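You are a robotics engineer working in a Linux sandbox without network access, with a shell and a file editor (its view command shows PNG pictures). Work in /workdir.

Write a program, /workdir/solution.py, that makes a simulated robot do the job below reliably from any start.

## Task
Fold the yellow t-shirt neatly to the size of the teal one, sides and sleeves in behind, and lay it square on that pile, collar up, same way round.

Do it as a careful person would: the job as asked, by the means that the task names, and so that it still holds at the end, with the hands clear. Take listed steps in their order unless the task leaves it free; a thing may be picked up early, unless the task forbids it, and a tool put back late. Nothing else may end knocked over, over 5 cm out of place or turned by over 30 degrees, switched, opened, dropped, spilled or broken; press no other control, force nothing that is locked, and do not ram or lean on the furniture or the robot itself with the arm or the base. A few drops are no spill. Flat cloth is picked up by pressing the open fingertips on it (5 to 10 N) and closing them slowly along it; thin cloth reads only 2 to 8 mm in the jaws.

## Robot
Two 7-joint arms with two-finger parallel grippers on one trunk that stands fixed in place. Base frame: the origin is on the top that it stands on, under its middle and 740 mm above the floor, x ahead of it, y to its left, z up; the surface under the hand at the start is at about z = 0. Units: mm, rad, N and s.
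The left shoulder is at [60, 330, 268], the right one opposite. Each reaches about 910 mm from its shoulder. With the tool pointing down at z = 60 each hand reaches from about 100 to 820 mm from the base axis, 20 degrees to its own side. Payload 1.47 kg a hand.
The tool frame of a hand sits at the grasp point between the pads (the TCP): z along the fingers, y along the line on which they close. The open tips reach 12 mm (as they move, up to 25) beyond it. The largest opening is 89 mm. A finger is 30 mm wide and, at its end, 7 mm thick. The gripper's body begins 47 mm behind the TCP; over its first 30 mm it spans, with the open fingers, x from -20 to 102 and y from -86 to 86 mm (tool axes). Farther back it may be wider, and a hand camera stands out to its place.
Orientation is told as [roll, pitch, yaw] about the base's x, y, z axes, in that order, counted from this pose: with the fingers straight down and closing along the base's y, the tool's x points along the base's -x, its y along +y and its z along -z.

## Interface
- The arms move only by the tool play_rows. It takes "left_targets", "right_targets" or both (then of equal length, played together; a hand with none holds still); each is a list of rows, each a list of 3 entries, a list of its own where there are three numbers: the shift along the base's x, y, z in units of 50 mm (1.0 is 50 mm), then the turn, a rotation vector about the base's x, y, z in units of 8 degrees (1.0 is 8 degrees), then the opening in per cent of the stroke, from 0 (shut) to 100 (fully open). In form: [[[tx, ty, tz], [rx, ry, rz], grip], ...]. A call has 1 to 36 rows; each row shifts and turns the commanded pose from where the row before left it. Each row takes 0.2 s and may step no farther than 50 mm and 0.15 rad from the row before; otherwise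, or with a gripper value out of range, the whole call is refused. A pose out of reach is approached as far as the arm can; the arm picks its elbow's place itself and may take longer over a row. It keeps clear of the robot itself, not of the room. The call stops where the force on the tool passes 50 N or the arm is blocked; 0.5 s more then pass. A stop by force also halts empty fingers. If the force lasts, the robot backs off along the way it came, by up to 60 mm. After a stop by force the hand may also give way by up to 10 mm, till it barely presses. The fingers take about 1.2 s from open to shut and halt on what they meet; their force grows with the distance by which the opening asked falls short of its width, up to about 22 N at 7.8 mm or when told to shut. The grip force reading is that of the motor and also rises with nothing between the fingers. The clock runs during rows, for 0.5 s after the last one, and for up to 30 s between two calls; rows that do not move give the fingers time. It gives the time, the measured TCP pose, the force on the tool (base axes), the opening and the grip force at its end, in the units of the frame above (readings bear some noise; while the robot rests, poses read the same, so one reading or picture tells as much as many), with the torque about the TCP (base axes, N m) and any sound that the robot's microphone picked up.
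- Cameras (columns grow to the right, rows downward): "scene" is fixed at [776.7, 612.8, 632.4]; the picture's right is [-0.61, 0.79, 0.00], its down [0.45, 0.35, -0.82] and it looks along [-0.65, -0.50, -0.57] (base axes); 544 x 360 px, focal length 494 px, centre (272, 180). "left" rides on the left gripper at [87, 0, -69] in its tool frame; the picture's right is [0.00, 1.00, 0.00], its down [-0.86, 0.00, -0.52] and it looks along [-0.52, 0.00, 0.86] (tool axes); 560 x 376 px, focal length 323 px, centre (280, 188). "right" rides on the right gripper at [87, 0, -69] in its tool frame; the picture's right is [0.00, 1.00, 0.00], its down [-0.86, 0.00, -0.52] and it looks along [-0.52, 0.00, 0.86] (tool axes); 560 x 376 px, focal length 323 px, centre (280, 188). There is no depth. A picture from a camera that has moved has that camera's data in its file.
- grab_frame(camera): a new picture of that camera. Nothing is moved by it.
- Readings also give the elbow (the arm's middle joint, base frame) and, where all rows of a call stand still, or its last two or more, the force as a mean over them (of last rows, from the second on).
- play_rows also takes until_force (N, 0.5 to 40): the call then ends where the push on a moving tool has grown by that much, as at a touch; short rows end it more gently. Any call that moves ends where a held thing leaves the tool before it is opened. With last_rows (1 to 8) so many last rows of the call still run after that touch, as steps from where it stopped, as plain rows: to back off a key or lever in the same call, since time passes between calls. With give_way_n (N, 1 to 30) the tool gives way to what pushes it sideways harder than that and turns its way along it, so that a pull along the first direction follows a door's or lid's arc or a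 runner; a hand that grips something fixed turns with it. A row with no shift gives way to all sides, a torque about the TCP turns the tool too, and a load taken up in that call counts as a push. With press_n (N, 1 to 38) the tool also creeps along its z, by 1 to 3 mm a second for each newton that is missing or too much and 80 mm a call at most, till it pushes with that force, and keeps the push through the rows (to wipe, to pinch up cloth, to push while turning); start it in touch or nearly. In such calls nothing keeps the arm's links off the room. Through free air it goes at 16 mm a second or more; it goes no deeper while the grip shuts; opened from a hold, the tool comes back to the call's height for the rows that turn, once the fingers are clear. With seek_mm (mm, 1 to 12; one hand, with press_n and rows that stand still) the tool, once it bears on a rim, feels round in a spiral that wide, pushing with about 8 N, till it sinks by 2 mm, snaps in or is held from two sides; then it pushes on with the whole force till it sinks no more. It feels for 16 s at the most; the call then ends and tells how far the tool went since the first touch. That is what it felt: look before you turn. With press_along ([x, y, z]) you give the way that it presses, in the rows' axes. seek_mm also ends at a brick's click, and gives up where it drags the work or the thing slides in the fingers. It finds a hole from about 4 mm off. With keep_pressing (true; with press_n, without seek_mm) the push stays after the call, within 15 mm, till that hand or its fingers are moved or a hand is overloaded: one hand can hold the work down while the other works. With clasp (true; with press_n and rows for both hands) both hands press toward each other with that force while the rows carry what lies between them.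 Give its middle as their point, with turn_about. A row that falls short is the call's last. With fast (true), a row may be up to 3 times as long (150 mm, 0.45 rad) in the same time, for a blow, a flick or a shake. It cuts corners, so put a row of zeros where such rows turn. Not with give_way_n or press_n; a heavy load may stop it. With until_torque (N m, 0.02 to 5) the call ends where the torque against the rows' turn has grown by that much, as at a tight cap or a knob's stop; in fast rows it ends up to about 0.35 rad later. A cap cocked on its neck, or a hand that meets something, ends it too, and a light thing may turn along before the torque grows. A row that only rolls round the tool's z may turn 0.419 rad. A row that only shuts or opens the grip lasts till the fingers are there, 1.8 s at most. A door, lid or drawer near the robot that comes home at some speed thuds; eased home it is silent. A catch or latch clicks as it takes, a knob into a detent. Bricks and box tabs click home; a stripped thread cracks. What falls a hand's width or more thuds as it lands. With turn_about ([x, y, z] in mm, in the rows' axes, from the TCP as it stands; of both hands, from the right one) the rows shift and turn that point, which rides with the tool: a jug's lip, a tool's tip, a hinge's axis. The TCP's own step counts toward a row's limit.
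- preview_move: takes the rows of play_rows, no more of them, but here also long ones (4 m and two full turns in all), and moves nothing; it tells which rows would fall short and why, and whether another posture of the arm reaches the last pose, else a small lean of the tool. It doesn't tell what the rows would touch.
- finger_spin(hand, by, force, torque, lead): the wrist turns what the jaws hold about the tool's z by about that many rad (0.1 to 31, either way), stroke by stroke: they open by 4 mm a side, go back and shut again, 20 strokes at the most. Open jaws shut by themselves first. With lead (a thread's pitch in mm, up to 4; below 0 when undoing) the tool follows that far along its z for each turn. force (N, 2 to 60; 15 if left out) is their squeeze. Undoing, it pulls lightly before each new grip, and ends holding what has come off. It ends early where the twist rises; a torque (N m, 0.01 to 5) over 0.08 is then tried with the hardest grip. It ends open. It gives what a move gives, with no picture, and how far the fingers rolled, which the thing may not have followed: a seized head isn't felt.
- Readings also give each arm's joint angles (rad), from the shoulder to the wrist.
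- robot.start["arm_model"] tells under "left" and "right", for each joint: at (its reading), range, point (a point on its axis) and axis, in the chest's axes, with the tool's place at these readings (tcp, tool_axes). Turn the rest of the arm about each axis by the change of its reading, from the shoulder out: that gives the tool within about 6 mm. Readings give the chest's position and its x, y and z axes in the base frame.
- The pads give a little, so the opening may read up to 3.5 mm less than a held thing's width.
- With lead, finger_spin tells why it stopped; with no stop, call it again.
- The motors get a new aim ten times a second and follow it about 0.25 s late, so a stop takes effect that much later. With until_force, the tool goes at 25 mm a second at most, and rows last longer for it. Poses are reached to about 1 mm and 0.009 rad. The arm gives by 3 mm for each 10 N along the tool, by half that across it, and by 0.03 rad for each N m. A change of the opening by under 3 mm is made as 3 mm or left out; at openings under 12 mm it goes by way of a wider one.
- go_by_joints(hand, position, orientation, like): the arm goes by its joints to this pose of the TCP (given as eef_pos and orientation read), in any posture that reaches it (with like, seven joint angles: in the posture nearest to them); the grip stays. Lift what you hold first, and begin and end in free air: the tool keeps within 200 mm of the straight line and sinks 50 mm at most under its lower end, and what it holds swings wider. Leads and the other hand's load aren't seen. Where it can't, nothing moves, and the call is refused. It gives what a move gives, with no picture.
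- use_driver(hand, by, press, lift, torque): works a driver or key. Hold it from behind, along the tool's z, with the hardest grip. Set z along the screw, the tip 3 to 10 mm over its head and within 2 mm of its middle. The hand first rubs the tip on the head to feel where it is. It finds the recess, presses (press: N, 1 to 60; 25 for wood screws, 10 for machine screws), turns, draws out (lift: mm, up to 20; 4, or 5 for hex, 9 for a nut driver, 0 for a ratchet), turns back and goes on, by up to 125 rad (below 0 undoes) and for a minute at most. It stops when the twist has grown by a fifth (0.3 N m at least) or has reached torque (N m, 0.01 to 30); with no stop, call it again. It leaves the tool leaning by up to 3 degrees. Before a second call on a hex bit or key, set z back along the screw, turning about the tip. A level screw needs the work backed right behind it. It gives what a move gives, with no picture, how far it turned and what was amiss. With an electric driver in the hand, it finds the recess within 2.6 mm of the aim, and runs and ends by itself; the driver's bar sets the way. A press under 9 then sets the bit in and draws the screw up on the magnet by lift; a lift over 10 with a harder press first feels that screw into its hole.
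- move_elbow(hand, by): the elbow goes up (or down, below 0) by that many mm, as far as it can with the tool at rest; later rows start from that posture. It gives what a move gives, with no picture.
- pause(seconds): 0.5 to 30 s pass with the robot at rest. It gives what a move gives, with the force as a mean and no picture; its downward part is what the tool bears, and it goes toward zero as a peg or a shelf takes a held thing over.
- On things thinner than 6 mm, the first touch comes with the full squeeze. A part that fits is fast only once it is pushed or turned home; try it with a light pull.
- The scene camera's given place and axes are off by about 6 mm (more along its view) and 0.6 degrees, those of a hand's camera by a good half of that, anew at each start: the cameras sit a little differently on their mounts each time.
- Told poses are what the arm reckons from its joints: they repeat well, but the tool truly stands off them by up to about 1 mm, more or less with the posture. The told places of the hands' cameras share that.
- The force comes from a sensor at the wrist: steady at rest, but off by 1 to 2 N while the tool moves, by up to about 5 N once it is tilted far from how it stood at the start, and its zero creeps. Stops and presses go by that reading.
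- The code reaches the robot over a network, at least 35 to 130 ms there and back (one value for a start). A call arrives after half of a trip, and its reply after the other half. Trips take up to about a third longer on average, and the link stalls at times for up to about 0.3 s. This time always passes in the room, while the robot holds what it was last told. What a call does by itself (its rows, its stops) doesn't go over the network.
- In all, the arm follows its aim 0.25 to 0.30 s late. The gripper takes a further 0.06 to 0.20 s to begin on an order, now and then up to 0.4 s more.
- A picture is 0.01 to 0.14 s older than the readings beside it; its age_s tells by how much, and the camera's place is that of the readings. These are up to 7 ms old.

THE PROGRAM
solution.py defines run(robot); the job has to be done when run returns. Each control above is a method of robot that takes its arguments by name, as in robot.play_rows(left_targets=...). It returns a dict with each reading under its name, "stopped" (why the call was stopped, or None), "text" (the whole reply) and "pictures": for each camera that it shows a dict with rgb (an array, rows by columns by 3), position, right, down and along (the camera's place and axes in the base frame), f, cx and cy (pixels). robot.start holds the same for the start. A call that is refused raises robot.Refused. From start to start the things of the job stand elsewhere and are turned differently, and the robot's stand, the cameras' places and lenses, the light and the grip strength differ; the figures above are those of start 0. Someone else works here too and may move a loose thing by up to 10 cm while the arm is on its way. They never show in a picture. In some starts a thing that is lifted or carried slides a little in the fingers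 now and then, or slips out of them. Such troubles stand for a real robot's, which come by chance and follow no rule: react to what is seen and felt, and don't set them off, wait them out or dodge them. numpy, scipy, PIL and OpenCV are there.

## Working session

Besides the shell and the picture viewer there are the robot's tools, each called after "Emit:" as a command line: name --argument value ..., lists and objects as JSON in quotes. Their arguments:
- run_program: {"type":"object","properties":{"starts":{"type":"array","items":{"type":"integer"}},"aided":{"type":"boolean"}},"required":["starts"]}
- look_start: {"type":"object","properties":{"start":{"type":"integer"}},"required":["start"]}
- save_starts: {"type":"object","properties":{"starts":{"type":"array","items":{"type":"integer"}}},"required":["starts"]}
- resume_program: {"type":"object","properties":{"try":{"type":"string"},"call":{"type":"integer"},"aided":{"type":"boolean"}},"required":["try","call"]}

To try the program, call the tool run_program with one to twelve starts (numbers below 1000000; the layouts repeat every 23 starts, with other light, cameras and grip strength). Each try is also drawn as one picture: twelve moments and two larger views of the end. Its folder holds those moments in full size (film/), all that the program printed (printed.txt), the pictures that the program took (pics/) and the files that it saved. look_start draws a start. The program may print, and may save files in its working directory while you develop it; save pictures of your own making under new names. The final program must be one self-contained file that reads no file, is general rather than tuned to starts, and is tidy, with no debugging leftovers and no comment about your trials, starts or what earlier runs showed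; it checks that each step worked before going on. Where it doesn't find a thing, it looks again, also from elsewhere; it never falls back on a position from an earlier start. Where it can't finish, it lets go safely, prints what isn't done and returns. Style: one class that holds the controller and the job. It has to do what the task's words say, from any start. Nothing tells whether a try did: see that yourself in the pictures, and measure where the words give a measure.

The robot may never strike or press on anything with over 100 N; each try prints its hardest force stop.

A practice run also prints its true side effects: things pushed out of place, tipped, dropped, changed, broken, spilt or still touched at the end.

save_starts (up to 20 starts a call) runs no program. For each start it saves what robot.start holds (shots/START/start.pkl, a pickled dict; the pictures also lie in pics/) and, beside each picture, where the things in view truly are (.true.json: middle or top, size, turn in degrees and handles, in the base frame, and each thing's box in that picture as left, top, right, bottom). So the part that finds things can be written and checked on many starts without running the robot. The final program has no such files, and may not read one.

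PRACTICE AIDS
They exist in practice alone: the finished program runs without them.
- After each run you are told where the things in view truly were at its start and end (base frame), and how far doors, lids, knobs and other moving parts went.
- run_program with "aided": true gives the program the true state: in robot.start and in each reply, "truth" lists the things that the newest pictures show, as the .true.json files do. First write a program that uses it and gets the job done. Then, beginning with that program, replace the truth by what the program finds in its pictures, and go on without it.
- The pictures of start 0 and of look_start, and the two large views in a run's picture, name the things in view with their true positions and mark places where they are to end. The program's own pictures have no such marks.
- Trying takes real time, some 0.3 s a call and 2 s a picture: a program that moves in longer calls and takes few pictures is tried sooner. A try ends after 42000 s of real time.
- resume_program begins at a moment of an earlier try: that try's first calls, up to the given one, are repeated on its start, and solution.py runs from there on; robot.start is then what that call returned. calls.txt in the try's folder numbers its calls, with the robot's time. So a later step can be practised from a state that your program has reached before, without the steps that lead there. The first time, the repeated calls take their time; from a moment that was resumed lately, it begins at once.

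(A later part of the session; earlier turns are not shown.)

```bash
cd /workdir; cat devtail.py; cat mk.py; cat t012.py; cat pk.py; cat mm.sh
```

```text
# ---------------------------------------------------------------- development only
import os, sys, time, traceback
VARIANT = {}


class Spy:
    def __init__(self, robot, log):
        self.robot, self.log, self.start, self.Refused, self.t0, self.truth, self.n = robot, log, robot.start, robot.Refused, time.time(), None, 0

    def __getattr__(self, name):
        def call(**kw):
            self.n += 1
            who = "/".join(f.name for f in traceback.extract_stack()[-7:-1] if f.name not in ("run", "play", "move", "<module>", "_one", "<dictcomp>", "<listcomp>"))[-50:]
            try:
                r = getattr(self.robot, name)(**kw)
            except self.Refused as e:
                self.log(f"  #{self.n} {name} {who} REFUSED {e}")
                raise
            for t in r.get("truth") or []:
                if "yellow" in t["name"]:
                    self.truth = {k: v for k, v in t.items() if k not in ("box", "name")}
            if name == "move_elbow":
                pass
            elif name == "preview_move":
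                if "fall short" in r["text"]:
                    self.log(f"  #{self.n} preview {who}: {r['text'][:200]}")
            elif name != "grab_frame":
                rows = len(kw.get("left_targets") or kw.get("right_targets") or [])
                hands = [h for h in HANDS if h + "_targets" in kw]
                self.log(f"  #{self.n} [{time.time() - self.t0:.0f}|{r['time']:.1f}] {who} n={rows} " + " ".join(
                    f"{h[0].upper()}{np.round(r[h + '_eef_pos']).astype(int).tolist()} F{np.round(r[h + '_contact_force']).astype(int).tolist()} w{r[h + '_gripper_width']}/{r[h + '_grasp_force']:.0f}" for h in hands)
                    + (" STOP " + r["stopped"][:110] if r["stopped"] else ""))
            return r
        return call


class Dev(ShirtFolder):
    count = 0
    CAP = 9000
    shots = []

    def picture(self, hand, level=0.0):
        self.last = super().picture(hand, level)
        return self.last

    def interpret(self, pictures):
        view = super().interpret(pictures)
        self.shots = [(v, p) for v, p in self.shots if v is self.view] + [(view, pictures)]
        return view

    def snap(self, tag):
        shot = self.robot.grab_frame(camera="scene")["pictures"]["scene"]
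        cv2.imwrite(f"scene{self.robot.n:03d}_{tag}.jpg", np.asarray(shot["rgb"], np.uint8)[..., ::-1], [1, 92])

    def move(self, paths, *a, **k):
        if time.time() - self.robot.t0 > self.CAP:
            raise TimeoutError
        n = len(next(iter(paths.values())))
        part = 2 if self.holding and 0 in self.folds and getattr(self, "carrying", False) else n
        for i in range(0, n, part):
            super().move({h: p[i:i + part] for h, p in paths.items()}, *a, **(k if i + part >= n else {**k, "dwell": 0}))
            if self.holding:
                self.snap("held")

    def release(self, tabs):
        super().release(tabs)
        self.snap("free")

    def stack(self):
        self.carrying = True
        super().stack()
        self.carrying = False

    def plan_legs(self, room, goal):
        t = time.time()
        cost, legs = super().plan_legs(room, goal)
        show = lambda f: f"{np.round(f.origin)}/{np.degrees(np.angle(-f.turn)):.0f}"
        self.log(f"  legs {show(self.pile)} -> {show(goal)} cost {cost:.0f} via {legs[0][0]} {show(legs[0][1])} {time.time() - t:.1f}s")
        return cost, legs

    def sight(self, hand, spot, level):
        e = super().sight(hand, spot, level)
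        self.log(f"  sight {hand} {np.round(spot)} {e}")
        return e

    def find_pile(self, at):
        super().find_pile(at)
        self.log(f"  pile {np.round(self.pile.origin)} yaw {np.degrees(np.angle(-self.pile.turn)):.0f} size {np.round(self.size)} edges {[(round(np.degrees(np.angle(n))), d) for n, d in self.edges]}")

    def lay_out(self, p, *a):
        self.log(f"  plan span {p.span:.0f} cost {p.cost:.0f} at {p.frame.origin} way {np.degrees(np.angle(1j * p.frame.turn)):.0f} side {p.side}")
        return super().lay_out(p, *a)

    def note(self, what, **facts):
        self.count += 1
        frame = facts.pop("frame", None)
        self.log(f"NOTE {self.count} {what} " + " ".join(f"{k}={np.round(np.array(v) * 1.0, 2).tolist() if v is not None and not isinstance(v, str) else v}" for k, v in facts.items())
                 + (f" at {np.round(frame.origin)} {np.degrees(np.angle(1j * frame.turn)):.0f}" if frame else "") + (f"\n  truth {self.robot.truth}" if self.robot.truth else ""))
        view = self.view
        if view is None or view.rim is None:
            return
        self.pictures = next(p for v, p in self.shots if v is view)
        im = (sum(p[0] * p[1][..., None] for p in self.pictures) / np.maximum(sum(1 * p[1] for p in self.pictures), 1)[..., None]).clip(0, 255).astype(np.uint8)
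        np.savez_compressed(f"view{self.count:02d}.npz", rgb=im * morph(view.cloth, cv2.MORPH_DILATE, 80)[..., None], seen=view.seen, cloth=view.cloth, ink=view.ink, rim=view.rim, ends=np.array(facts.get("ends") or []),
                            edges=np.array(self.edges), pile=np.array([*self.pile, self.size]))
        r, c = cells(view.rim.mean())
        im = cv2.resize(im, None, fx=2, fy=2, interpolation=cv2.INTER_CUBIC)
        def dots(z, colour, size=0):
            for i, j in zip(*cells(z)):
                cv2.circle(im, (2 * int(j), 2 * int(i)), size, colour, -1)
        dots(view.rim, (255, 255, 255))
        if frame and what != "pile":
            dots(frame.world(trace(PATTERN, 8.0)), (0, 0, 255), 1)
        if facts.get("ends"):
            dots(np.array(facts["ends"]), (255, 0, 255), 4)
        im = np.pad(im, ((320, 320), (320, 320), (0, 0)))[2 * r:2 * r + 640, 2 * c:2 * c + 640].copy()
        cv2.putText(im, f"{self.count} {what} {facts.get('score', 0):.0f}", (5, 25), 0, 0.9, (255, 0, 0), 2)
        cv2.imwrite(f"note{self.count:02d}.png", im[..., ::-1])


def run(robot):
    file = open("log.txt", "w")
    log = lambda *a: print(*a, file=file, flush=True)
    job = Dev(Spy(robot, log))
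    job.log = log
    start = int(os.getcwd().split("start")[-1].split("_")[0])
    for k, v in VARIANT.get(start, VARIANT.get("all", {})).items():
        setattr(job, k, v)
        log("variant", k, v)
    try:
        job.run()
    except Exception as e:
        log(traceback.format_exc())
        job.note("end")
        print("EXC", repr(e)[:100])
def make(V, tail=''):
    s=open('main.py').read()+open('devtail.py').read().replace("VARIANT = {}","VARIANT = "+repr(V))+(open(tail).read() if tail else '')
    compile(s,'solution.py','exec'); open('solution.py','w').write(s)


class Exp(Dev):
    CAP = 1e9
    BACK = True

    def __init__(self, robot):
        if "arm_model" not in robot.start:
            robot.start = dict(robot.start, arm_model={"left": {"point": [[60, 330]]}, "right": {"point": [[60, -330]]}})
        super().__init__(robot)

    def tell(self, tag):
        r = self.robot.grab_frame(camera=self.nearer_hand(self.pile.origin))
        for t in r.get("truth") or []:
            if "yellow" in t["name"]:
                L = lambda p: complex(np.round(self.pile.local(complex(*p[:2]))))
                self.log("TRUTH", tag, "corners", [L(p) for p in t["corners"]], "own", [(L(p), p[2]) for p in t["own_corners"]], "neck", L(t["neck"]), t["neck"][2], "top", t["top_z"], "open", t["lies_open"])
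            else:
                self.log("TRUTH", tag, t["name"], t["centre"], t["yaw"], "believed", np.round(self.pile.origin), np.round(np.degrees(np.angle(-self.pile.turn))))

    def check(self, tag):
        view = self.look(self.pile.origin, PILE_TOP + 10, 330.0)
        w = self.pile.local(view.rim)
        self.tell(tag)
        self.note("pile", low=xy(w).min(0) + xy(self.size) / 2, high=xy(w).max(0) - xy(self.size) / 2, frame=self.pile)
        self.snap(tag)

    def push_pile(self, *a):
        done = super().push_pile(*a)
        self.log('  push', done, list(a[1]), np.round(a[0].origin[[0, -1]]), np.round(np.degrees(np.angle(-a[0].turn[[0, -1]]))))
        if done:
            self.snap("pushed")
        return done

    def find_pile(self, at):
        super().find_pile(at)
        self.tell("found")

    def prepare(self):
        self.edges = [(np.exp(-0.25j * np.pi), 542.0), (np.exp(0.25j * np.pi), 670.0)]
        self.find_pile(464 + 260j)
        self.home = self.pile
        self.look(270 - 30j, 12.0)
        self.park()
        self.folds = [1, -1, 0]
        misfit, self.frame = self.match(Frame(153 - 20j, np.exp(np.radians(-95) * 1j)), self.folds)
        self.note("fold", misfit=misfit, frame=self.frame)

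    def run(self):
        self.prepare()
        try:
            self.stack()
        except Hitch as h:
            self.log("HITCH", h)
            self.snap("hitch")
            return
        self.check("laid")
        if self.BACK:
            found = self.top_shirt(self.pile.origin)
            self.seat = found[0].motion_to(self.pile)
            self.log("seat", self.seat, found[1])
            self.bring_home()
            self.check("home")


def run(robot):
    file = open("log.txt", "w")
    log = lambda *a: print(*a, file=file, flush=True)
    job = Exp(Spy(robot, log))
    job.log = log
    for k, v in VARIANT.get("all", {}).items():
        setattr(job, k, v)
        log("variant", k, v)
    try:
        job.run()
    except Exception as e:
        log(traceback.format_exc())
        print("EXC", repr(e)[:100])
import sys; sys.path.insert(0,'/workdir/sim'); sys.path.insert(0,'/workdir')
import os; os.chdir('/workdir'); import mk, numpy as np
mk.make({'all':eval(sys.argv[1])}, 't012.py')
src=open('solution.py').read()+'''
_st=Exp.stack
def st(self):
    _st(self); m=self.robot.robot; m.fake(m.pile[0]+1j*m.pile[1], -np.exp(1j*m.pyaw), 44, True)
Exp.stack=st
'''
open('/tmp/exp.py','w').write(src)
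import mock
old=mock.Mock.__init__
def fake(s,o,turn,z0,up):
    c=s.c; u,v=-c.uv[:,0].copy(),c.uv[:,1].copy(); z=np.full(len(u),2.1)
    for sd,dz in ((1,4),(-1,8)):
        m=sd*u>97; u[m]=sd*2*97-u[m]; z[m]+=dz
    m=v>232; v[m]=464-v[m]; z[m]=22-z[m]+2
    if up: u=-u; z=24-z; v-=116
    w=o+turn*(u+1j*v); c.X[:,0],c.X[:,1],c.X[:,2]=w.real,w.imag,z+z0; c.U[:]=0; s.awake=0
    if up: c.step=lambda: None
def init(s,*a,**k):
    old(s,*a,**k); s.fake(153-20j,np.exp(np.radians(-95)*1j),0,False)
mock.Mock.__init__=init; mock.Mock.fake=fake
print(mock.run(21,src='/tmp/exp.py',flat=(300,0,0,-1),film=False))
#!/bin/bash
# mm.sh "[starts]" "kw" : mock run with a time limit
timeout 560 /workdir/m.sh "$1" "film=False,$2" 2>&1 | cut -c1-330
```

```bash
cd /workdir; cat sim/mock.py; cat m.sh; cat ed.py; cat t_room.py
```

```text
"""Dev-only stand-in for the robot: kinematics, crude contacts, single-layer cloth, simple pictures."""
import pickle, json, os, sys, time, numpy as np, cv2
from scipy.spatial.transform import Rotation as Rot
import cloth as CL
DOWN = np.diag([-1., 1, -1]); HANDS = ('left', 'right')
# table angle, front, left; heap; pile x, y, yaw
LAY = [(0,594,826,306,346,184,638,84),(0,542,466,243,-49,367,271,97),(0,726,1236,199,34,312,-186,-68),(0,726,1236,225,75,304,-201,-64),
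 (0,922,430,464,-140,765,-205,2),(-45,534,670,268,-6,575,128,61),(0,490,980,196,563,232,785,108),(-45,438,662,217,-10,394,234,17),
 (-45,490,714,318,-33,569,172,24),(-45,546,670,307,-45,475,235,47),(-45,538,962,514,243,758,391,48),(0,586,980,298,454,393,777,86),
 (-45,488,616,210,34,384,165,49),(-45,538,966,498,171,775,325,28),(0,690,865,407,448,443,637,72),(-45,490,962,483,151,652,505,50),
 (-45,538,874,521,102,675,235,50),(-45,490,718,250,57,493,236,48),(0,742,474,494,-40,511,227,103),(0,738,482,467,-49,349,222,83),
 (0,738,470,456,-63,392,281,68),(-45,542,670,310,-70,458,259,56),(0,494,518,221,-8,277,266,90)]
def tipz(w): return np.interp(w, [0, 22, 44, 62, 89], [24.1, 24.7, 23.3, 20, 12])
def cross(a, b): return np.array([a[1]*b[2]-a[2]*b[1], a[2]*b[0]-a[0]*b[2], a[0]*b[1]-a[1]*b[0]])
def rv(w): return cv2.Rodrigues(np.asarray(w, float))[0]
def lg(R): return cv2.Rodrigues(R)[0].ravel()
class Arm:
    def __init__(s, m):
        s.q0 = np.array(m['at']); s.lim = np.array(m['range']); s.pt = np.array(m['point']) + [0, 0, 268]; s.ax = np.array(m['axis'])
        s.tcp = np.array(m['tcp']) + [0, 0, 268]; s.R0 = rv(lg(np.array(m['tool_axes']).T @ DOWN)) @ DOWN
    def fk(s, q):
        R, t, P, A = np.eye(3), np.zeros(3), [], []
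        for k in range(7):
            P.append(R @ s.pt[k] + t); A.append(R @ s.ax[k]); r = rv(s.ax[k] * (q[k] - s.q0[k]))
            t = t + R @ (s.pt[k] - r @ s.pt[k]); R = R @ r
        return R @ s.tcp + t, R @ s.R0, np.array(P), np.array(A)
    def ik(s, q, p, R):
        for it in range(25):
            x, Rx, P, A = s.fk(q); e = np.r_[(p - x) / 300, lg(R @ Rx.T)]
            if it and np.linalg.norm(e) < 1e-3: break
            J = np.vstack([np.cross(A, x - P).T / 300, A.T]); Ji = J.T @ np.linalg.inv(J @ J.T + 1e-3 * np.eye(6))
            z = np.zeros(7); z[2] = -q[2] * .3 if it < 3 else 0
            d = Ji @ e + z - Ji @ (J @ z); q = np.clip(q + d / max(1, abs(d).max() / .25), s.lim[:, 0], s.lim[:, 1])
        return q, np.linalg.norm(e[:3]) * 300, np.linalg.norm(e[3:])
    def balls(s, q, w):
        x, R, P, A = s.fk(q); out = []
        for a, b, r, n in ((P[0] * [1, 1, 0], P[0], 58, 5), (P[0], P[3], 55, 6), (P[3], P[5], 48, 8), (P[5], P[6], 48, 3), (P[6], x - R[:, 2] * 95, 46, 4)):
            out += [(*p, r) for p in np.linspace(a, b, n)]
        out += [(*(x + R @ o), r) for o, r in (((87, 0, -69), 24), ((0, w / 2 + 18, -45), 22), ((0, -w / 2 - 18, -45), 22), ((0, w / 2, 0), 14), ((0, -w / 2, 0), 14))]
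        return np.array(out)
MAST = np.array([(0, 0, 20, 48), (20, 0, 75, 36)] + [(0 - .12 * (z - 100), 0, z, 22) for z in range(110, 700, 35)], float)
def gap(a, b): return (np.linalg.norm(a[:, None, :3] - b[None, :, :3], axis=2) - a[:, None, 3] - b[None, :, 3]).min()
BOXV = np.array([(x, y, z) for x in (-1, 1) for y in (-1, 1) for z in (-1, 1)], float)
BOXT = np.array([(0,1,3),(0,3,2),(4,6,7),(4,7,5),(0,4,5),(0,5,1),(2,3,7),(2,7,6),(0,2,6),(0,6,4),(1,5,7),(1,7,3)])
WOOD = cv2.GaussianBlur(np.random.default_rng(0).normal(0, .22, (1000, 2000)).astype(np.float32), (0, 0), 40, sigmaY=1.5) * 2
class Mock:
    class Refused(Exception): pass
    def __init__(s, start, out, slips=0.0, flat=None, c=None):
        s.rng = np.random.default_rng(start); s.out = out; s.slips = slips; lay = LAY[start % 23]
        st = pickle.load(open(f'/workdir/shots/{start % 23}/start.pkl', 'rb')); s.model = st['arm_model']
        s.arm = {h: Arm(s.model[h]) for h in HANDS}; s.q = {h: np.array(st[h + '_joint angles']) for h in HANDS}
        s.p, s.R = {}, {}
        for h in HANDS: s.p[h], s.R[h] = s.arm[h].fk(s.q[h])[:2]
        s.aim = {h: (s.p[h].copy(), s.R[h].copy()) for h in HANDS}
        s.w = {h: 89. for h in HANDS}; s.g = {h: 100. for h in HANDS}; s.held = {h: None for h in HANDS}; s.stuck = {h: None for h in HANDS}
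        s.force = {h: np.zeros(3) for h in HANDS}; s.floor = {h: None for h in HANDS}
        s.scene = {k: v for k, v in st['pictures']['scene'].items() if k != 'rgb'}
        a = np.radians(lay[0]); s.tu, s.tv = np.array([np.cos(a), np.sin(a)]), np.array([-np.sin(a), np.cos(a)])
        s.th = (825, 410) if start % 23 == 4 else (410, 825); s.tc = s.tu * (lay[1] - s.th[0]) + s.tv * (lay[2] - s.th[1])
        s.pile = np.array(lay[5:7], float); s.pyaw = np.radians(lay[7]); s.pu = np.array([np.cos(s.pyaw), np.sin(s.pyaw)]); s.pv = np.array([s.pu[1], -s.pu[0]])
        s.c = c = CL.Cloth(c=c or s.rng.uniform(17, 23))
        c.O = np.array([[*s.tc, *s.tu, *s.th, -20, 20, 3, .45], [*s.pile, *s.pu, 94, 114, 11, 31, 9, .7], [0, 0, 1, 0, 45, 45, 0, 265, 44, .3],
                        [60, 330, 1, 0, 58, 58, 0, 265, 57, .3], [60, -330, 1, 0, 58, 58, 0, 265, 57, .3], [0, 0, 1, 0, 4000, 4000, -790, 50, 3, .5]], float)
        s.touch = {}; s.gyr = s.rng.uniform(110, 150); s.puck = None; s.home = (s.pile.copy(), s.pyaw); s.t = 0.; s.awake = 1.; s.active = 0.; s.calls = 0; s.film = []; s.warn = []; s.previews = 0
        s.err = {k: (rv(s.rng.normal(0, .005, 3)), s.rng.normal(0, 2.5, 3), s.rng.uniform(.85, 1.1) * s.rng.uniform(.95, 1.05, 3)) for k in (*HANDS, 'scene')}
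        if flat is None: s.heap(np.array(lay[3:5], float))
        else:
            x, y, a, face = flat; a = np.radians(a); v = np.array([np.cos(a), np.sin(a)]); u = np.array([v[1], -v[0]]) * face
            c.X[:, :2] = [x, y] + np.outer(c.uv[:, 0], u) + np.outer(c.uv[:, 1] - 218, v); c.X[:, 2] = 2.1
        s.start = s.reply(None); s.start['arm_model'] = s.model
    def heap(s, at):
        c = s.c; f = f'/tmp/heap{s.rng.integers(40)}.npy'; turn = s.rng.uniform(0, 6.28)
        if not os.path.exists(f):
            r = np.random.default_rng(int(f[9:-4])); O = c.O; c.O = np.array([[0, 0, 1, 0, 3000, 3000, -50, 50, 3, .5]], float)
            c.X[:, :2] = c.uv; c.X[:, 2] = 2
            for rep in range(2):
                k = r.integers(c.n); c.W[k] = 0; x0 = c.X[k].copy(); d = r.normal(0, 30, 2)
                for j in range(260): c.G[k] = x0 + [*(d * np.sin(j / 14)), np.interp(j, [0, 110, 140, 260], [0, 540, 540, 70]), 0]; c.step()
                c.W[k] = 1
                for j in range(40): c.step()
            np.save(f, c.X); c.O = O
        X = np.load(f); X[:, :2] -= (X[:, :2].min(0) + X[:, :2].max(0)) / 2
        for k in range(300):
            Y = X.copy(); Y[:, :3] = X[:, :3] @ rv([0, 0, turn + k]).T; Y[:, :2] += at + s.rng.normal(0, k / 2, 2); P = Y[:, :2]
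            on = (abs((P - s.pile) @ s.pu) < 97) & (abs((P - s.pile) @ s.pv) < 117)
            if not on.any() and min(np.linalg.norm(P - o, axis=1).min() for o in ((0, 0), (60, 330), (60, -330))) > 66: break
        c.X[:] = Y; c.U[:] = 0
        for j in range(25): c.step()
    def surface(s, p):
        d = p[:2] - s.pile
        if abs(d @ s.pu) < 97 and abs(d @ s.pv) < 117: return 42.
        d = p[:2] - s.tc
        return 0. if abs(d @ s.tu) < s.th[0] and abs(d @ s.tv) < s.th[1] else -740.
    def tips(s, h):
        w = s.w[h] / 2 + 3.5
        return [s.p[h] + s.R[h] @ [0, k * w, tipz(s.w[h])] for k in (-1, 1)]
    def under(s, h, tip):
        y = s.R[h][:2, 1] / (np.linalg.norm(s.R[h][:2, 1]) + 1e-9); d = s.c.X[:, :2] - tip[:2]
        return np.nonzero((abs(d @ y) < 6.5) & (abs(d @ [-y[1], y[0]]) < 17) & (s.c.X[:, 2] < tip[2] + 45) & (s.c.X[:, 2] > tip[2] - 45))[0]
    def depth(s, h):
        T = s.tips(h); lean = 15 * abs(s.R[h][2, 0])
        if min(t[2] for t in T) > 85: return [-50, -50]
        return [s.surface(t) + (len(s.under(h, t)) / 3.5 * 1.5 if s.held[h] is None else 3) - t[2] + lean for t in T]
    def tick(s, kw):
        c = s.c; s.t += .02; c.W[:] = 1; c.A[:, :3] = (0, 0, -9810); stop = None
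        for h in HANDS:
            p, R = s.aim[h]; s.p[h] = s.p[h] + (p - s.p[h]) * .22; s.R[h] = rv(lg(R @ s.R[h].T) * .22) @ s.R[h]
            want = s.g[h] * .89; w0 = s.w[h]; s.w[h] += np.clip(want - w0, -1.48, 1.48)
            D = s.depth(h); dep = max(D); s.force[h] = np.array([0, 0, max(dep, 0) * 3.3])
            if kw.get('press_n') and h in kw['hands']:
                dz = np.clip((dep * 3.3 - kw['press_n']) * .04, -.35, .6); s.aim[h][0][2] += dz; s.p[h][2] += dz
            if s.force[h][2] > 50: stop = f'the force on the {h} tool passed 50 N'
            L = (c.X[:, :3] - s.p[h]) @ s.R[h]; tz = tipz(s.w[h])
            if s.held[h] is not None:
                ids, loc, hw = s.held[h]; s.w[h] = max(s.w[h], hw)
                if s.w[h] > hw + 5: s.held[h] = None
                elif s.slips and s.p[h][2] > 80 and s.rng.random() < s.slips * .02:
                    s.held[h] = None; s.w[h] = 0; stop = f'the held thing left the {h} tool'; s.warn.append(f'{s.t:.0f} slip')
                else: c.W[ids] = 0; c.G[ids, :3] = s.p[h] + loc @ s.R[h].T + [0, 0, max(dep, 0)]; s.awake = 1.
                continue
            T = s.tips(h)
            if dep > .3 and want > 80 and kw.get('press_n') and all(s.surface(t) > 40 for t in T):
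                if s.puck is not None:
                    p0, R0 = s.puck; a = lg(s.R[h] @ R0.T)[2] * .95; M = np.array([[np.cos(a), -np.sin(a)], [np.sin(a), np.cos(a)]]); p1 = p0[:2] + (s.p[h][:2] - p0[:2]) * .97
                    on = c.X[:, 2].mean() > 35 and np.linalg.norm(c.X[:, :2].mean(0) - s.pile) < 100
                    if on: c.X[:, :2] = (c.X[:, :2] - p0[:2]) @ M.T + p1
                    s.pile = M @ (s.pile - p0[:2]) + p1; s.pyaw += a; s.pu = M @ s.pu; s.pv = M @ s.pv; c.O[1, :4] = [*s.pile, *s.pu]
                    d = c.X[:, :2] - s.pile
                    if not on and ((abs(d @ s.pu) < 92) & (abs(d @ s.pv) < 112)).any() and 'bump' not in s.warn: s.warn.append('bump'); s.awake = 1.
                    if s.surface(s.pile + 400 * 0) > 0 and not (abs((s.pile - s.tc) @ s.tu) < s.th[0] - 50 and abs((s.pile - s.tc) @ s.tv) < s.th[1] - 50) and 'edge' not in s.warn: s.warn.append('edge')
                s.puck = (s.p[h].copy(), s.R[h].copy()); continue
            if h in kw.get('hands', []): s.puck = None
            if want > 80 and min(t[2] for t in T) < 22 and s.shove(h, T): continue
            if dep > .3:
                if s.stuck[h] is None:
                    s.stuck[h] = [(i, c.X[i, :3] - t * [1, 1, 0]) for t in T for i in [s.under(h, t)]]
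                for (i, off), t, d in zip(s.stuck[h], T, D):
                    if d > -3 and len(i):
                        z0 = s.surface(t) + 2; off[:, 2] -= np.minimum((off[:, 2] - z0).clip(0) * .05, 1) * (off[:, 2].max() - z0 > len(i) / 3.5 * 4)
                        c.W[i] = 0; c.G[i, :3] = t * [1, 1, 0] + off; s.awake = 1.
            else: s.stuck[h] = None
            if s.w[h] < w0 or (want < 2 and s.w[h] > 0):
                jaw = (abs(L[:, 0]) < 17) & (abs(L[:, 1]) < w0 / 2 + 2) & (L[:, 2] > -30) & (L[:, 2] < tz + 10) & (c.W > 0)
                if s.w[h] < 6 and dep > 0: jaw |= (c.W == 0) & (np.linalg.norm(L - [0, 0, tz], axis=1) < 20)
                if jaw.any():
                    s.awake = 1.; c.A[jaw, 2] = 90000 if dep > -2 else -9810; lim = max(s.w[h] / 2, 2)
                    c.X[jaw, :3] += np.outer(L[jaw, 1].clip(-lim, lim) - L[jaw, 1], s.R[h][:, 1])
                    hw = 5 + min(jaw.sum(), 40) * .35
                    if s.w[h] < hw:
                        ids = np.nonzero(jaw | ((c.W == 0) & (np.linalg.norm(L - [0, 0, tz], axis=1) < 24)))[0]
                        s.held[h] = (ids, (c.X[ids, :3] - s.p[h] - [0, 0, max(dep, 0)]) @ s.R[h], hw); s.stuck[h] = None; s.w[h] = hw
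        if all(s.held[h] is not None for h in HANDS):
            a, b = s.held['left'][0], s.held['right'][0]
            over = (np.linalg.norm(c.X[a][:, None] - c.X[b], axis=2) - np.linalg.norm(c.uv[a][:, None] - c.uv[b], axis=2)).max()
            d = s.p['left'] - s.p['right']; d /= np.linalg.norm(d); F = max(over + 8, 0) * .35
            s.force['left'] -= d * F; s.force['right'] += d * F
            if over > 45: s.held['left'] = None; s.w['left'] = 0; stop = 'the held thing left the left tool'; s.warn.append(f'{s.t:.0f} torn out')
        if s.awake > 0:
            c.step(); s.active += .02; s.awake = .6 if abs(c.U).max() > 60 and s.awake < .6 else s.awake - .02
            if s.awake <= 0: c.U[:] = 0
        if s.awake > 0 and round(s.t / .02) % 40 == 0 and s.out: s.snap()
        return stop
    def shove(s, h, T):
        c = s.c; hit = False; old = (s.pile.copy(), s.pyaw); on = c.X[:, 2].mean() > 35 and np.linalg.norm(c.X[:, :2].mean(0) - s.pile) < 100
        for it in range(14):
            F = M = 0
            for g in HANDS:
                for n, t in enumerate(s.tips(g)):
                    z = complex(*(t[:2] - s.pile)) / np.exp(1j * s.pyaw); a, b = 94 + 11 - abs(z.real), 114 + 11 - abs(z.imag)
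                    if min(a, b) <= 0 or t[2] > 22: s.touch.pop((g, n), None); continue
                    nrm = np.sign(z.real) if a < b else 1j * np.sign(z.imag); N = min(a, b); z0 = s.touch.setdefault((g, n), z); hit = True
                    ft = np.clip(((z - z0) / -nrm).imag, -.7 * N, .7 * N); s.touch[g, n] = z + 1j * ft * nrm
                    f = complex(N, ft) * -nrm; F += f; M += (np.conj(z) * f).imag
            size = np.hypot(abs(F), M / s.gyr)
            if size < 1: break
            k = .3 * (size - 1) / size; v = F * k * np.exp(1j * s.pyaw); s.pile = s.pile + [v.real, v.imag]; s.pyaw += k * M / s.gyr ** 2
        if hit:
            a = s.pyaw - old[1]; M = np.array([[np.cos(a), -np.sin(a)], [np.sin(a), np.cos(a)]]); s.pu = M @ s.pu; s.pv = M @ s.pv; c.O[1, :4] = [*s.pile, *s.pu]
            if on: c.X[:, :2] = (c.X[:, :2] - old[0]) @ M.T + s.pile
            if not (abs((s.pile - s.tc) @ s.tu) < s.th[0] - 50 and abs((s.pile - s.tc) @ s.tv) < s.th[1] - 50) and 'edge' not in s.warn: s.warn.append('edge')
        return hit
    def check(s, rows, kw, long=False):
        json.dumps([rows, kw]); n = {len(v) for v in rows.values()}
        if len(n) != 1 or not 1 <= min(n) <= 36: raise s.Refused('rows')
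        k = 3 if kw.get('fast') else 1
        for h, v in rows.items():
            for d, w, g in v:
                if not 0 <= g <= 100 or not np.isfinite(d + w).all(): raise s.Refused('grip')
                if not long and (np.linalg.norm(d) > k + 1e-9 or np.linalg.norm(w) * 8 > k * 8.59): raise s.Refused('row too long')
        if long and max(sum(np.linalg.norm(r[0]) for r in v) for v in rows.values()) > 80: raise s.Refused('over 4 m')
        return min(n)
    def trouble(s, q, miss):
        for h in HANDS:
            if h in miss and (miss[h][0] > 3 or miss[h][1] > .03): return f'{h}: stretched or joint at its end {np.round(q[h], 2).tolist()} short by {miss[h][0]:.0f} mm'
        B = {h: s.arm[h].balls(q[h], s.w[h]) for h in HANDS}
        if gap(B['left'], B['right']) < 12: return 'the arm would meet the other arm'
        for h in HANDS:
            if gap(B[h][5:], MAST) < 12: return f"{h}: the arm would meet the robot's body"
            if gap(B[h][-10:], B[h][:5]) < 12: return f"{h}: the arm would meet its own base"
    def preview_move(s, left_targets=None, right_targets=None):
        rows = {h: v for h, v in zip(HANDS, (left_targets, right_targets)) if v is not None}; n = s.check(rows, {}, True); s.previews += 1
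        q = dict(s.q); aim = {h: (s.p[h], s.R[h]) for h in HANDS}; s.t += .1
        for k in range(n):
            m = int(max(max(np.linalg.norm(v[k][0]) / 1.5, np.linalg.norm(v[k][1]) / 3) for v in rows.values())) + 1
            for j in range(m):
                miss = {}
                for h, v in rows.items():
                    aim[h] = (aim[h][0] + np.array(v[k][0]) * 50 / m, rv(np.radians(v[k][1]) * 8 / m) @ aim[h][1]); q[h], *miss[h] = s.arm[h].ik(q[h], *aim[h])
                t = s.trouble(q, miss)
                if t: return dict(text=f'would fall short: row {k + 1} ({t})', stopped=None)
        return dict(text='every row is in reach', stopped=None)
    def play_rows(s, left_targets=None, right_targets=None, **kw):
        rows = {h: v for h, v in zip(HANDS, (left_targets, right_targets)) if v is not None}; n = s.check(rows, kw); kw['hands'] = list(rows); stop = None
        f0 = {h: s.force[h].copy() for h in HANDS}
        for k in range(n):
            q, miss, goal = dict(s.q), {}, {}
            for h, v in rows.items():
                goal[h] = (np.array(v[k][0]) * 50., np.radians(v[k][1]) * 8)
                q[h], *miss[h] = s.arm[h].ik(q[h], s.aim[h][0] + goal[h][0], rv(goal[h][1]) @ s.aim[h][1])
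            t = s.trouble(q, miss)
            if t: s.warn.append(f'{s.t:.0f} {t} {np.round(s.p["left"])} {np.round(s.p["right"])}'); stop = 'blocked: ' + t; break
            s.q = q; m = 10; far = max(np.linalg.norm(g[0]) for g in goal.values())
            if kw.get('until_force'): m = max(10, int(far / .5))
            if far == 0 and not any(g[1].any() for g in goal.values()):
                m = max(10, int(max(abs(v[k][2] - s.g[h]) * .89 for h, v in rows.items()) / 1.48))
            for h, v in rows.items(): s.g[h] = v[k][2]
            for j in range(m):
                for h in rows: s.aim[h] = (s.aim[h][0] + goal[h][0] / m, rv(goal[h][1] / m) @ s.aim[h][1])
                stop = s.tick(kw)
                if kw.get('until_force') and not stop:
                    for h in rows:
                        if goal[h][0].any() and np.linalg.norm(s.force[h] - f0[h]) > kw['until_force']:
                            stop = f'stopped in row {k + 1} ({h} hand): the force on the tool changed by as much as asked'
                if stop: break
            if stop:
                if '50 N' in stop: s.warn.append(f'{s.t:.0f} {stop}')
                for h in rows: s.aim[h] = (s.p[h] + [0, 0, 15 * ('50 N' in stop)], s.R[h])
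                break
        for j in range(25): s.tick(kw)
        return s.reply(stop)
    def go_by_joints(s, hand, position, orientation, like):
        R = Rot.from_euler('xyz', orientation).as_matrix() @ DOWN; s.q[hand] = np.array(like); s.p[hand], s.R[hand] = np.array(position), R; s.aim[hand] = (np.array(position), R)
        s.warn.append('joints'); return s.pause(.5)
    def move_elbow(s, hand, by): return s.pause(.5)
    def pause(s, seconds):
        for j in range(int(seconds / .02)): s.tick({})
        return s.reply(None)
    def reply(s, stop):
        s.calls += 1; r = dict(stopped=stop, text=stop or '', time=round(s.t, 1), pictures={})
        for h in HANDS:
            r[h + '_eef_pos'] = np.round(s.p[h], 1).tolist(); r[h + '_orientation'] = np.round(Rot.from_matrix(s.R[h] @ DOWN).as_euler('xyz'), 3).tolist()
            r[h + '_contact_force'] = np.round(s.force[h], 1).tolist(); r[h + '_gripper_width'] = round(float(s.w[h] * (.7 if s.held[h] else 1)), 1)
            r[h + '_grasp_force'] = 20. if s.g[h] < 3 else 0.; r[h + '_joint angles'] = np.round(s.q[h], 3).tolist()
        return r
    def render(s, cam, size, skip=None):
        w, hh = size; u, v = np.meshgrid(np.arange(w) + .5, np.arange(hh) + .5)
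        d = (cam['along'] + ((u - cam['cx']) / cam['f'])[..., None] * cam['right'] + ((v - cam['cy']) / cam['f'])[..., None] * cam['down']).astype(np.float32)
        dz = np.minimum(d[..., 2], -1e-3); Z = -cam['position'][2] / dz; P = cam['position'][:2] + d[..., :2] * Z[..., None] - s.tc
        a, b = P @ s.tu, P @ s.tv; on = (abs(a) < s.th[0]) & (abs(b) < s.th[1])
        im = np.where(on[..., None], np.float32([205, 158, 100]) * (1 + WOOD[(a + 500).astype(int) % 1000, (b + 1000).astype(int) % 2000])[..., None], np.float32([140, 105, 58])); Z = np.where(on, Z, 1e8)
        V, T, C = [], [], []
        def box(c, R, half, col): T.append(BOXT + 8 * len(V)); V.append(c + (BOXV * half) @ R.T); C.extend([np.array(col) * k for k in np.repeat([.8, .85, .7, .75, .9, 1], 2)])
        def rod(a, b, r, col):
            z = (b - a) / np.linalg.norm(b - a); x = cross(z, np.array([.01, 1, .02])); x /= np.linalg.norm(x)
            for q in np.linspace(a, b, 7)[1::2]: box(q, np.c_[x, cross(z, x), z], (r, r, np.linalg.norm(b - a) / 6), col)
        Rp = np.array([[*s.pu, 0], [*s.pv, 0], [0, 0, 1]]).T
        box(np.r_[s.pile + s.pv * 8, 10], Rp, (94, 108, 10), (200, 195, 180)); box(np.r_[s.pile + s.pv * 10, 31], Rp, (94, 104, 10.9), (35, 115, 100)); box(np.r_[s.pile - s.pv * 100, 31], Rp, (52, 14, 10.9), (35, 115, 100))
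        rod(np.array([0, 0, 0.]), np.array([0, 0, 90.]), 42, (60, 60, 65)); rod(np.array([10, 0, 90.]), np.array([-50, 0, 700.]), 16, (70, 70, 85))
        for h in HANDS:
            x, R, Pj, A = s.arm[h].fk(s.q[h]); x, R = s.p[h], s.R[h]
            for a_, b_, r in ((Pj[0] * [1, 1, 0], Pj[0], 48), (Pj[0], Pj[3], 42), (Pj[3], Pj[5], 36), (Pj[5], Pj[6], 36)) + (() if h == skip else ((Pj[6], x - R[:, 2] * 60, 38),)): skip == 'arms' or rod(a_, b_, r, (225, 215, 195))
            for k in (-1, 1) * int(skip != 'arms' or x[2] < s.c.X[:, 2].max() + 120): box(x + R @ [0, k * (s.w[h] / 2 + 4), tipz(s.w[h]) - 32], R, (15, 4, 32), (25, 23, 22))
            if h != skip != 'arms': box(x + R @ [87, 0, -75], R, (14, 18, 14), (25, 23, 22))
        Zb, ID, _ = CL.draw(cam, np.vstack(V), np.vstack(T), size); m = Zb < Z; im[m] = np.array(C)[ID[m]]; Z = np.minimum(Z, Zb)
        m &= (ID == 22) | (ID == 23); Q = cam['position'][:2] + d[m][:, :2] * Zb[m][:, None] - s.pile
        im[m] = CL.TEX[2, (Q @ s.pv + 114).astype(int).clip(0, 449), (Q @ s.pu + 260).astype(int).clip(0, 519)]
        Zc, m, col = CL.shade(s.c, cam, size); k = Zc[m] < Z[m]; m[m] = k; im[m] = col[k]
        return im
    def grab_frame(s, camera):
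        s.t += .1
        if camera == 'scene': cam = dict(s.scene); size = (544, 360)
        else:
            R = s.R[camera]; size = (560, 376)
            cam = dict(position=s.p[camera] + R @ [87, 0, -69], right=R[:, 1].copy(), down=R @ [-.857, 0, -.515], along=R @ [-.515, 0, .857], f=323., cx=280., cy=188.)
        E, t, gain = s.err[camera]; true = dict(cam, position=cam['position'] + t, **{k: E @ cam[k] for k in ('right', 'down', 'along')})
        im = cv2.GaussianBlur(s.render(true, size, camera), (0, 0), .7) * gain + s.rng.normal(0, 2, (size[1], size[0], 3))
        cam['rgb'] = im.clip(0, 255).astype(np.uint8); r = s.reply(None); r['pictures'] = {camera: cam}
        cv2.imwrite(f'pic{s.t:05.0f}{camera[0]}.jpg', cam['rgb'][..., ::-1])
        return r
    def snap(s):
        al = np.array([-.62, 0, -.785]); m = s.c.X[:, :3].mean(0) * [.5, .7, 0] + [170, 0, 90]
        cam = dict(position=m - al * 1300, along=al, right=np.array([0, 1., 0]), down=cross(al, np.array([0, 1., 0])), f=390., cx=130., cy=100.)
        im = s.render(cam, (260, 200)).clip(0, 255).astype(np.uint8); cv2.putText(im, f'{s.t:.0f}', (2, 12), 0, .45, (255, 255, 255), 1); s.film.append(im)
    def verdict(s):
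        c = s.c; d = c.X[:, :2] - s.pile; u, v = d @ s.pu, d @ s.pv; k = c.at(0, 10); sun = c.at(0, 140)
        near = np.linalg.norm(c.X[:, :2] - c.X[sun, :2], axis=1) < 10
        cam = dict(position=np.r_[s.pile, 5000.], right=np.r_[s.pu, 0], down=np.r_[s.pv, 0], along=np.array([0, 0, -1.]), f=4950., cx=200, cy=200)
        Z, m, col = CL.shade(c, cam, (400, 400)); red = int(((col[:, 0] > 2 * col[:, 1])).sum())
        e = np.array([u.min() + 94, u.max() - 94, v.min() + 114, v.max() - 114])
        ok = abs(e).max() < 25 and abs(e[1] - e[0]) < 25 and abs(e[3] - e[2]) < 25 and red > 1200 and abs(u[k]) < 25 and v[k] < -75 and m.sum() > .82 * np.ptp(u) * np.ptp(v)
        off = [round(np.linalg.norm(s.pile - s.home[0])), round(np.degrees(np.angle(np.exp(1j * (s.pyaw - s.home[1])))))]
        return bool(ok and off[0] < 50 and abs(off[1]) < 30), dict(off=off, edges=e.round().tolist(), neck=[round(u[k]), round(v[k] + 114)], top=round(c.X[:, 2].max()), red=red, fill=round(float(m.sum() / np.ptp(u) / np.ptp(v)), 2))
def run(start, src='/workdir/dev.py', film=True, env={}, **kw):
    out = f'/tmp/mock/start{start}'; os.makedirs(out, exist_ok=True); os.chdir(out); os.system('rm -f *.png *.txt *.npz *.jpg')
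    t0 = time.time(); m = Mock(start, out if film else None, **kw); g = dict(__name__='solution')
    import contextlib, traceback
    with open('printed.txt', 'w') as f, contextlib.redirect_stdout(f):
        try:
            exec(compile(open(src).read(), src, 'exec'), g); g.update(env); g['run'](m)
        except BaseException: traceback.print_exc(file=f); m.warn.append('CRASH ' + traceback.format_exc()[-400:])
    m.snap(); F = m.film
    for i in range(0, len(F), 49):
        G = F[i:i + 49]; G += [F[0] * 0] * (-len(G) % 7)
        cv2.imwrite(f'film{i // 49}.png', np.vstack([np.hstack(G[j:j + 7]) for j in range(0, len(G), 7)])[..., ::-1])
    ok, v = m.verdict(); last = open('printed.txt').read().strip().split('\n')[-1][:90]
    return f'{start} L{start % 23} {"OK  " if ok else "FAIL"} t={m.t:.0f} act={m.active:.0f} prev={m.previews} wall={time.time() - t0:.0f} {v} | {last} | {m.warn[:3]}'
def _one(a): return run(a[0], **a[1])
if __name__ == '__main__':
    from multiprocessing import Pool
    cv2.setNumThreads(1); kw = eval('dict(' + (sys.argv[2] if len(sys.argv) > 2 else '') + ')')
    with Pool(2) as p:
        for line in p.imap_unordered(_one, [(s, kw) for s in eval(sys.argv[1])]): print(line, flush=True)
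#!/bin/bash
export OMP_NUM_THREADS=1 OPENBLAS_NUM_THREADS=1
cat /workdir/main.py /workdir/devtail.py > /workdir/dev.py; cd /workdir/sim && python3 mock.py "$@"
class Ed:
    def __init__(s, f='/workdir/main.py'): s.f=f; s.s=open(f).read()
    def sub(s,a,b):
        assert a in s.s, a
        s.s=s.s.replace(a,b)
    def block(s,a,b,new):
        i=s.s.index(a); j=s.s.index(b,i); s.s=s.s[:i]+new+s.s[j:]
    def save(s): open(s.f,'w').write(s.s)
import pickle, numpy as np, cv2, sys, time
sys.path.insert(0,'sim')
import re
LAY=eval(re.search(r'LAY = (\[.*?\])\n',open('sim/mock.py').read(),re.S)[1])
exec(open('main.py').read())
def job(L):
    class R: start = pickle.load(open(f'shots/{L}/start.pkl','rb'))
    j=ShirtFolder(R()); l=LAY[L]; n=np.exp(1j*np.radians(l[0])); th=(1650,820) if L==4 else (820,1650)
    j.edges=[(n,l[1]),(1j*n,l[2]),(-n,th[0]-l[1]),(-1j*n,th[1]-l[2])]
    j.pile=Frame(complex(*l[5:7]),-np.exp(1j*np.radians(l[7]))); j.size=189+229j
    return j
if __name__=='__main__':
  ims=[]
  for L in eval(sys.argv[1]):
    j=job(L); t=time.time()
    G={'left':Grasp(400+100j,1j,34,50),'right':Grasp(400-200j,-1j,34,50)}
    d=j.plan_lay(G,450,DIAGONAL_DRAPE,j.triangle_cost)[0]; s=j.plan_lay(G,440,SLEEVE_DRAPE,j.hem_cost)[0]
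    fc=lambda lay: j.folding_cost(Frame(lay.world(1j*HEM_DRAPE[-1].imag),lay.turn))
    h=[j.plan_lay(G,282,HEM_DRAPE,fc,[k])[0] for k in (1,-1)]
    print(L,*(f'{p.cost:.0f}/{j.brushing(p.frame,p.drape):.0f}' for p in [d,s]+h),f'{time.time()-t:.1f}s')
    im=np.where(j.on_table(GRID)[...,None]>0,np.uint8([200,170,120]),np.uint8([60,60,60])); im[j.clear(GRID)<0]=(0,120,120)
    im=np.ascontiguousarray(im)
    def poly(z,c): r,k=cells(z); cv2.polylines(im,[np.c_[k,r].astype(np.int32)],True,c,3)
    for p,c in ((d,(0,0,255)),(s,(255,255,255))): poly(p.frame.world(np.r_[p.drape,-p.drape[::-1].conj()]),c)
    for p,c in zip(h,((255,255,0),(255,0,0))): poly(p.frame.world(PATTERN-422j),c)
    for hh in HANDS: poly(j.lanes(hh)[0],(255,0,255))
    im=im[40:560,150:850].copy(); cv2.putText(im,f'{L} '+' '.join(f'{p.cost:.0f}' for p in [d,s]+h),(5,45),0,1.6,(0,0,0),4); ims.append(im)
  import viz; viz.sheet(ims,6,'/tmp/s.png',(330,245))
```

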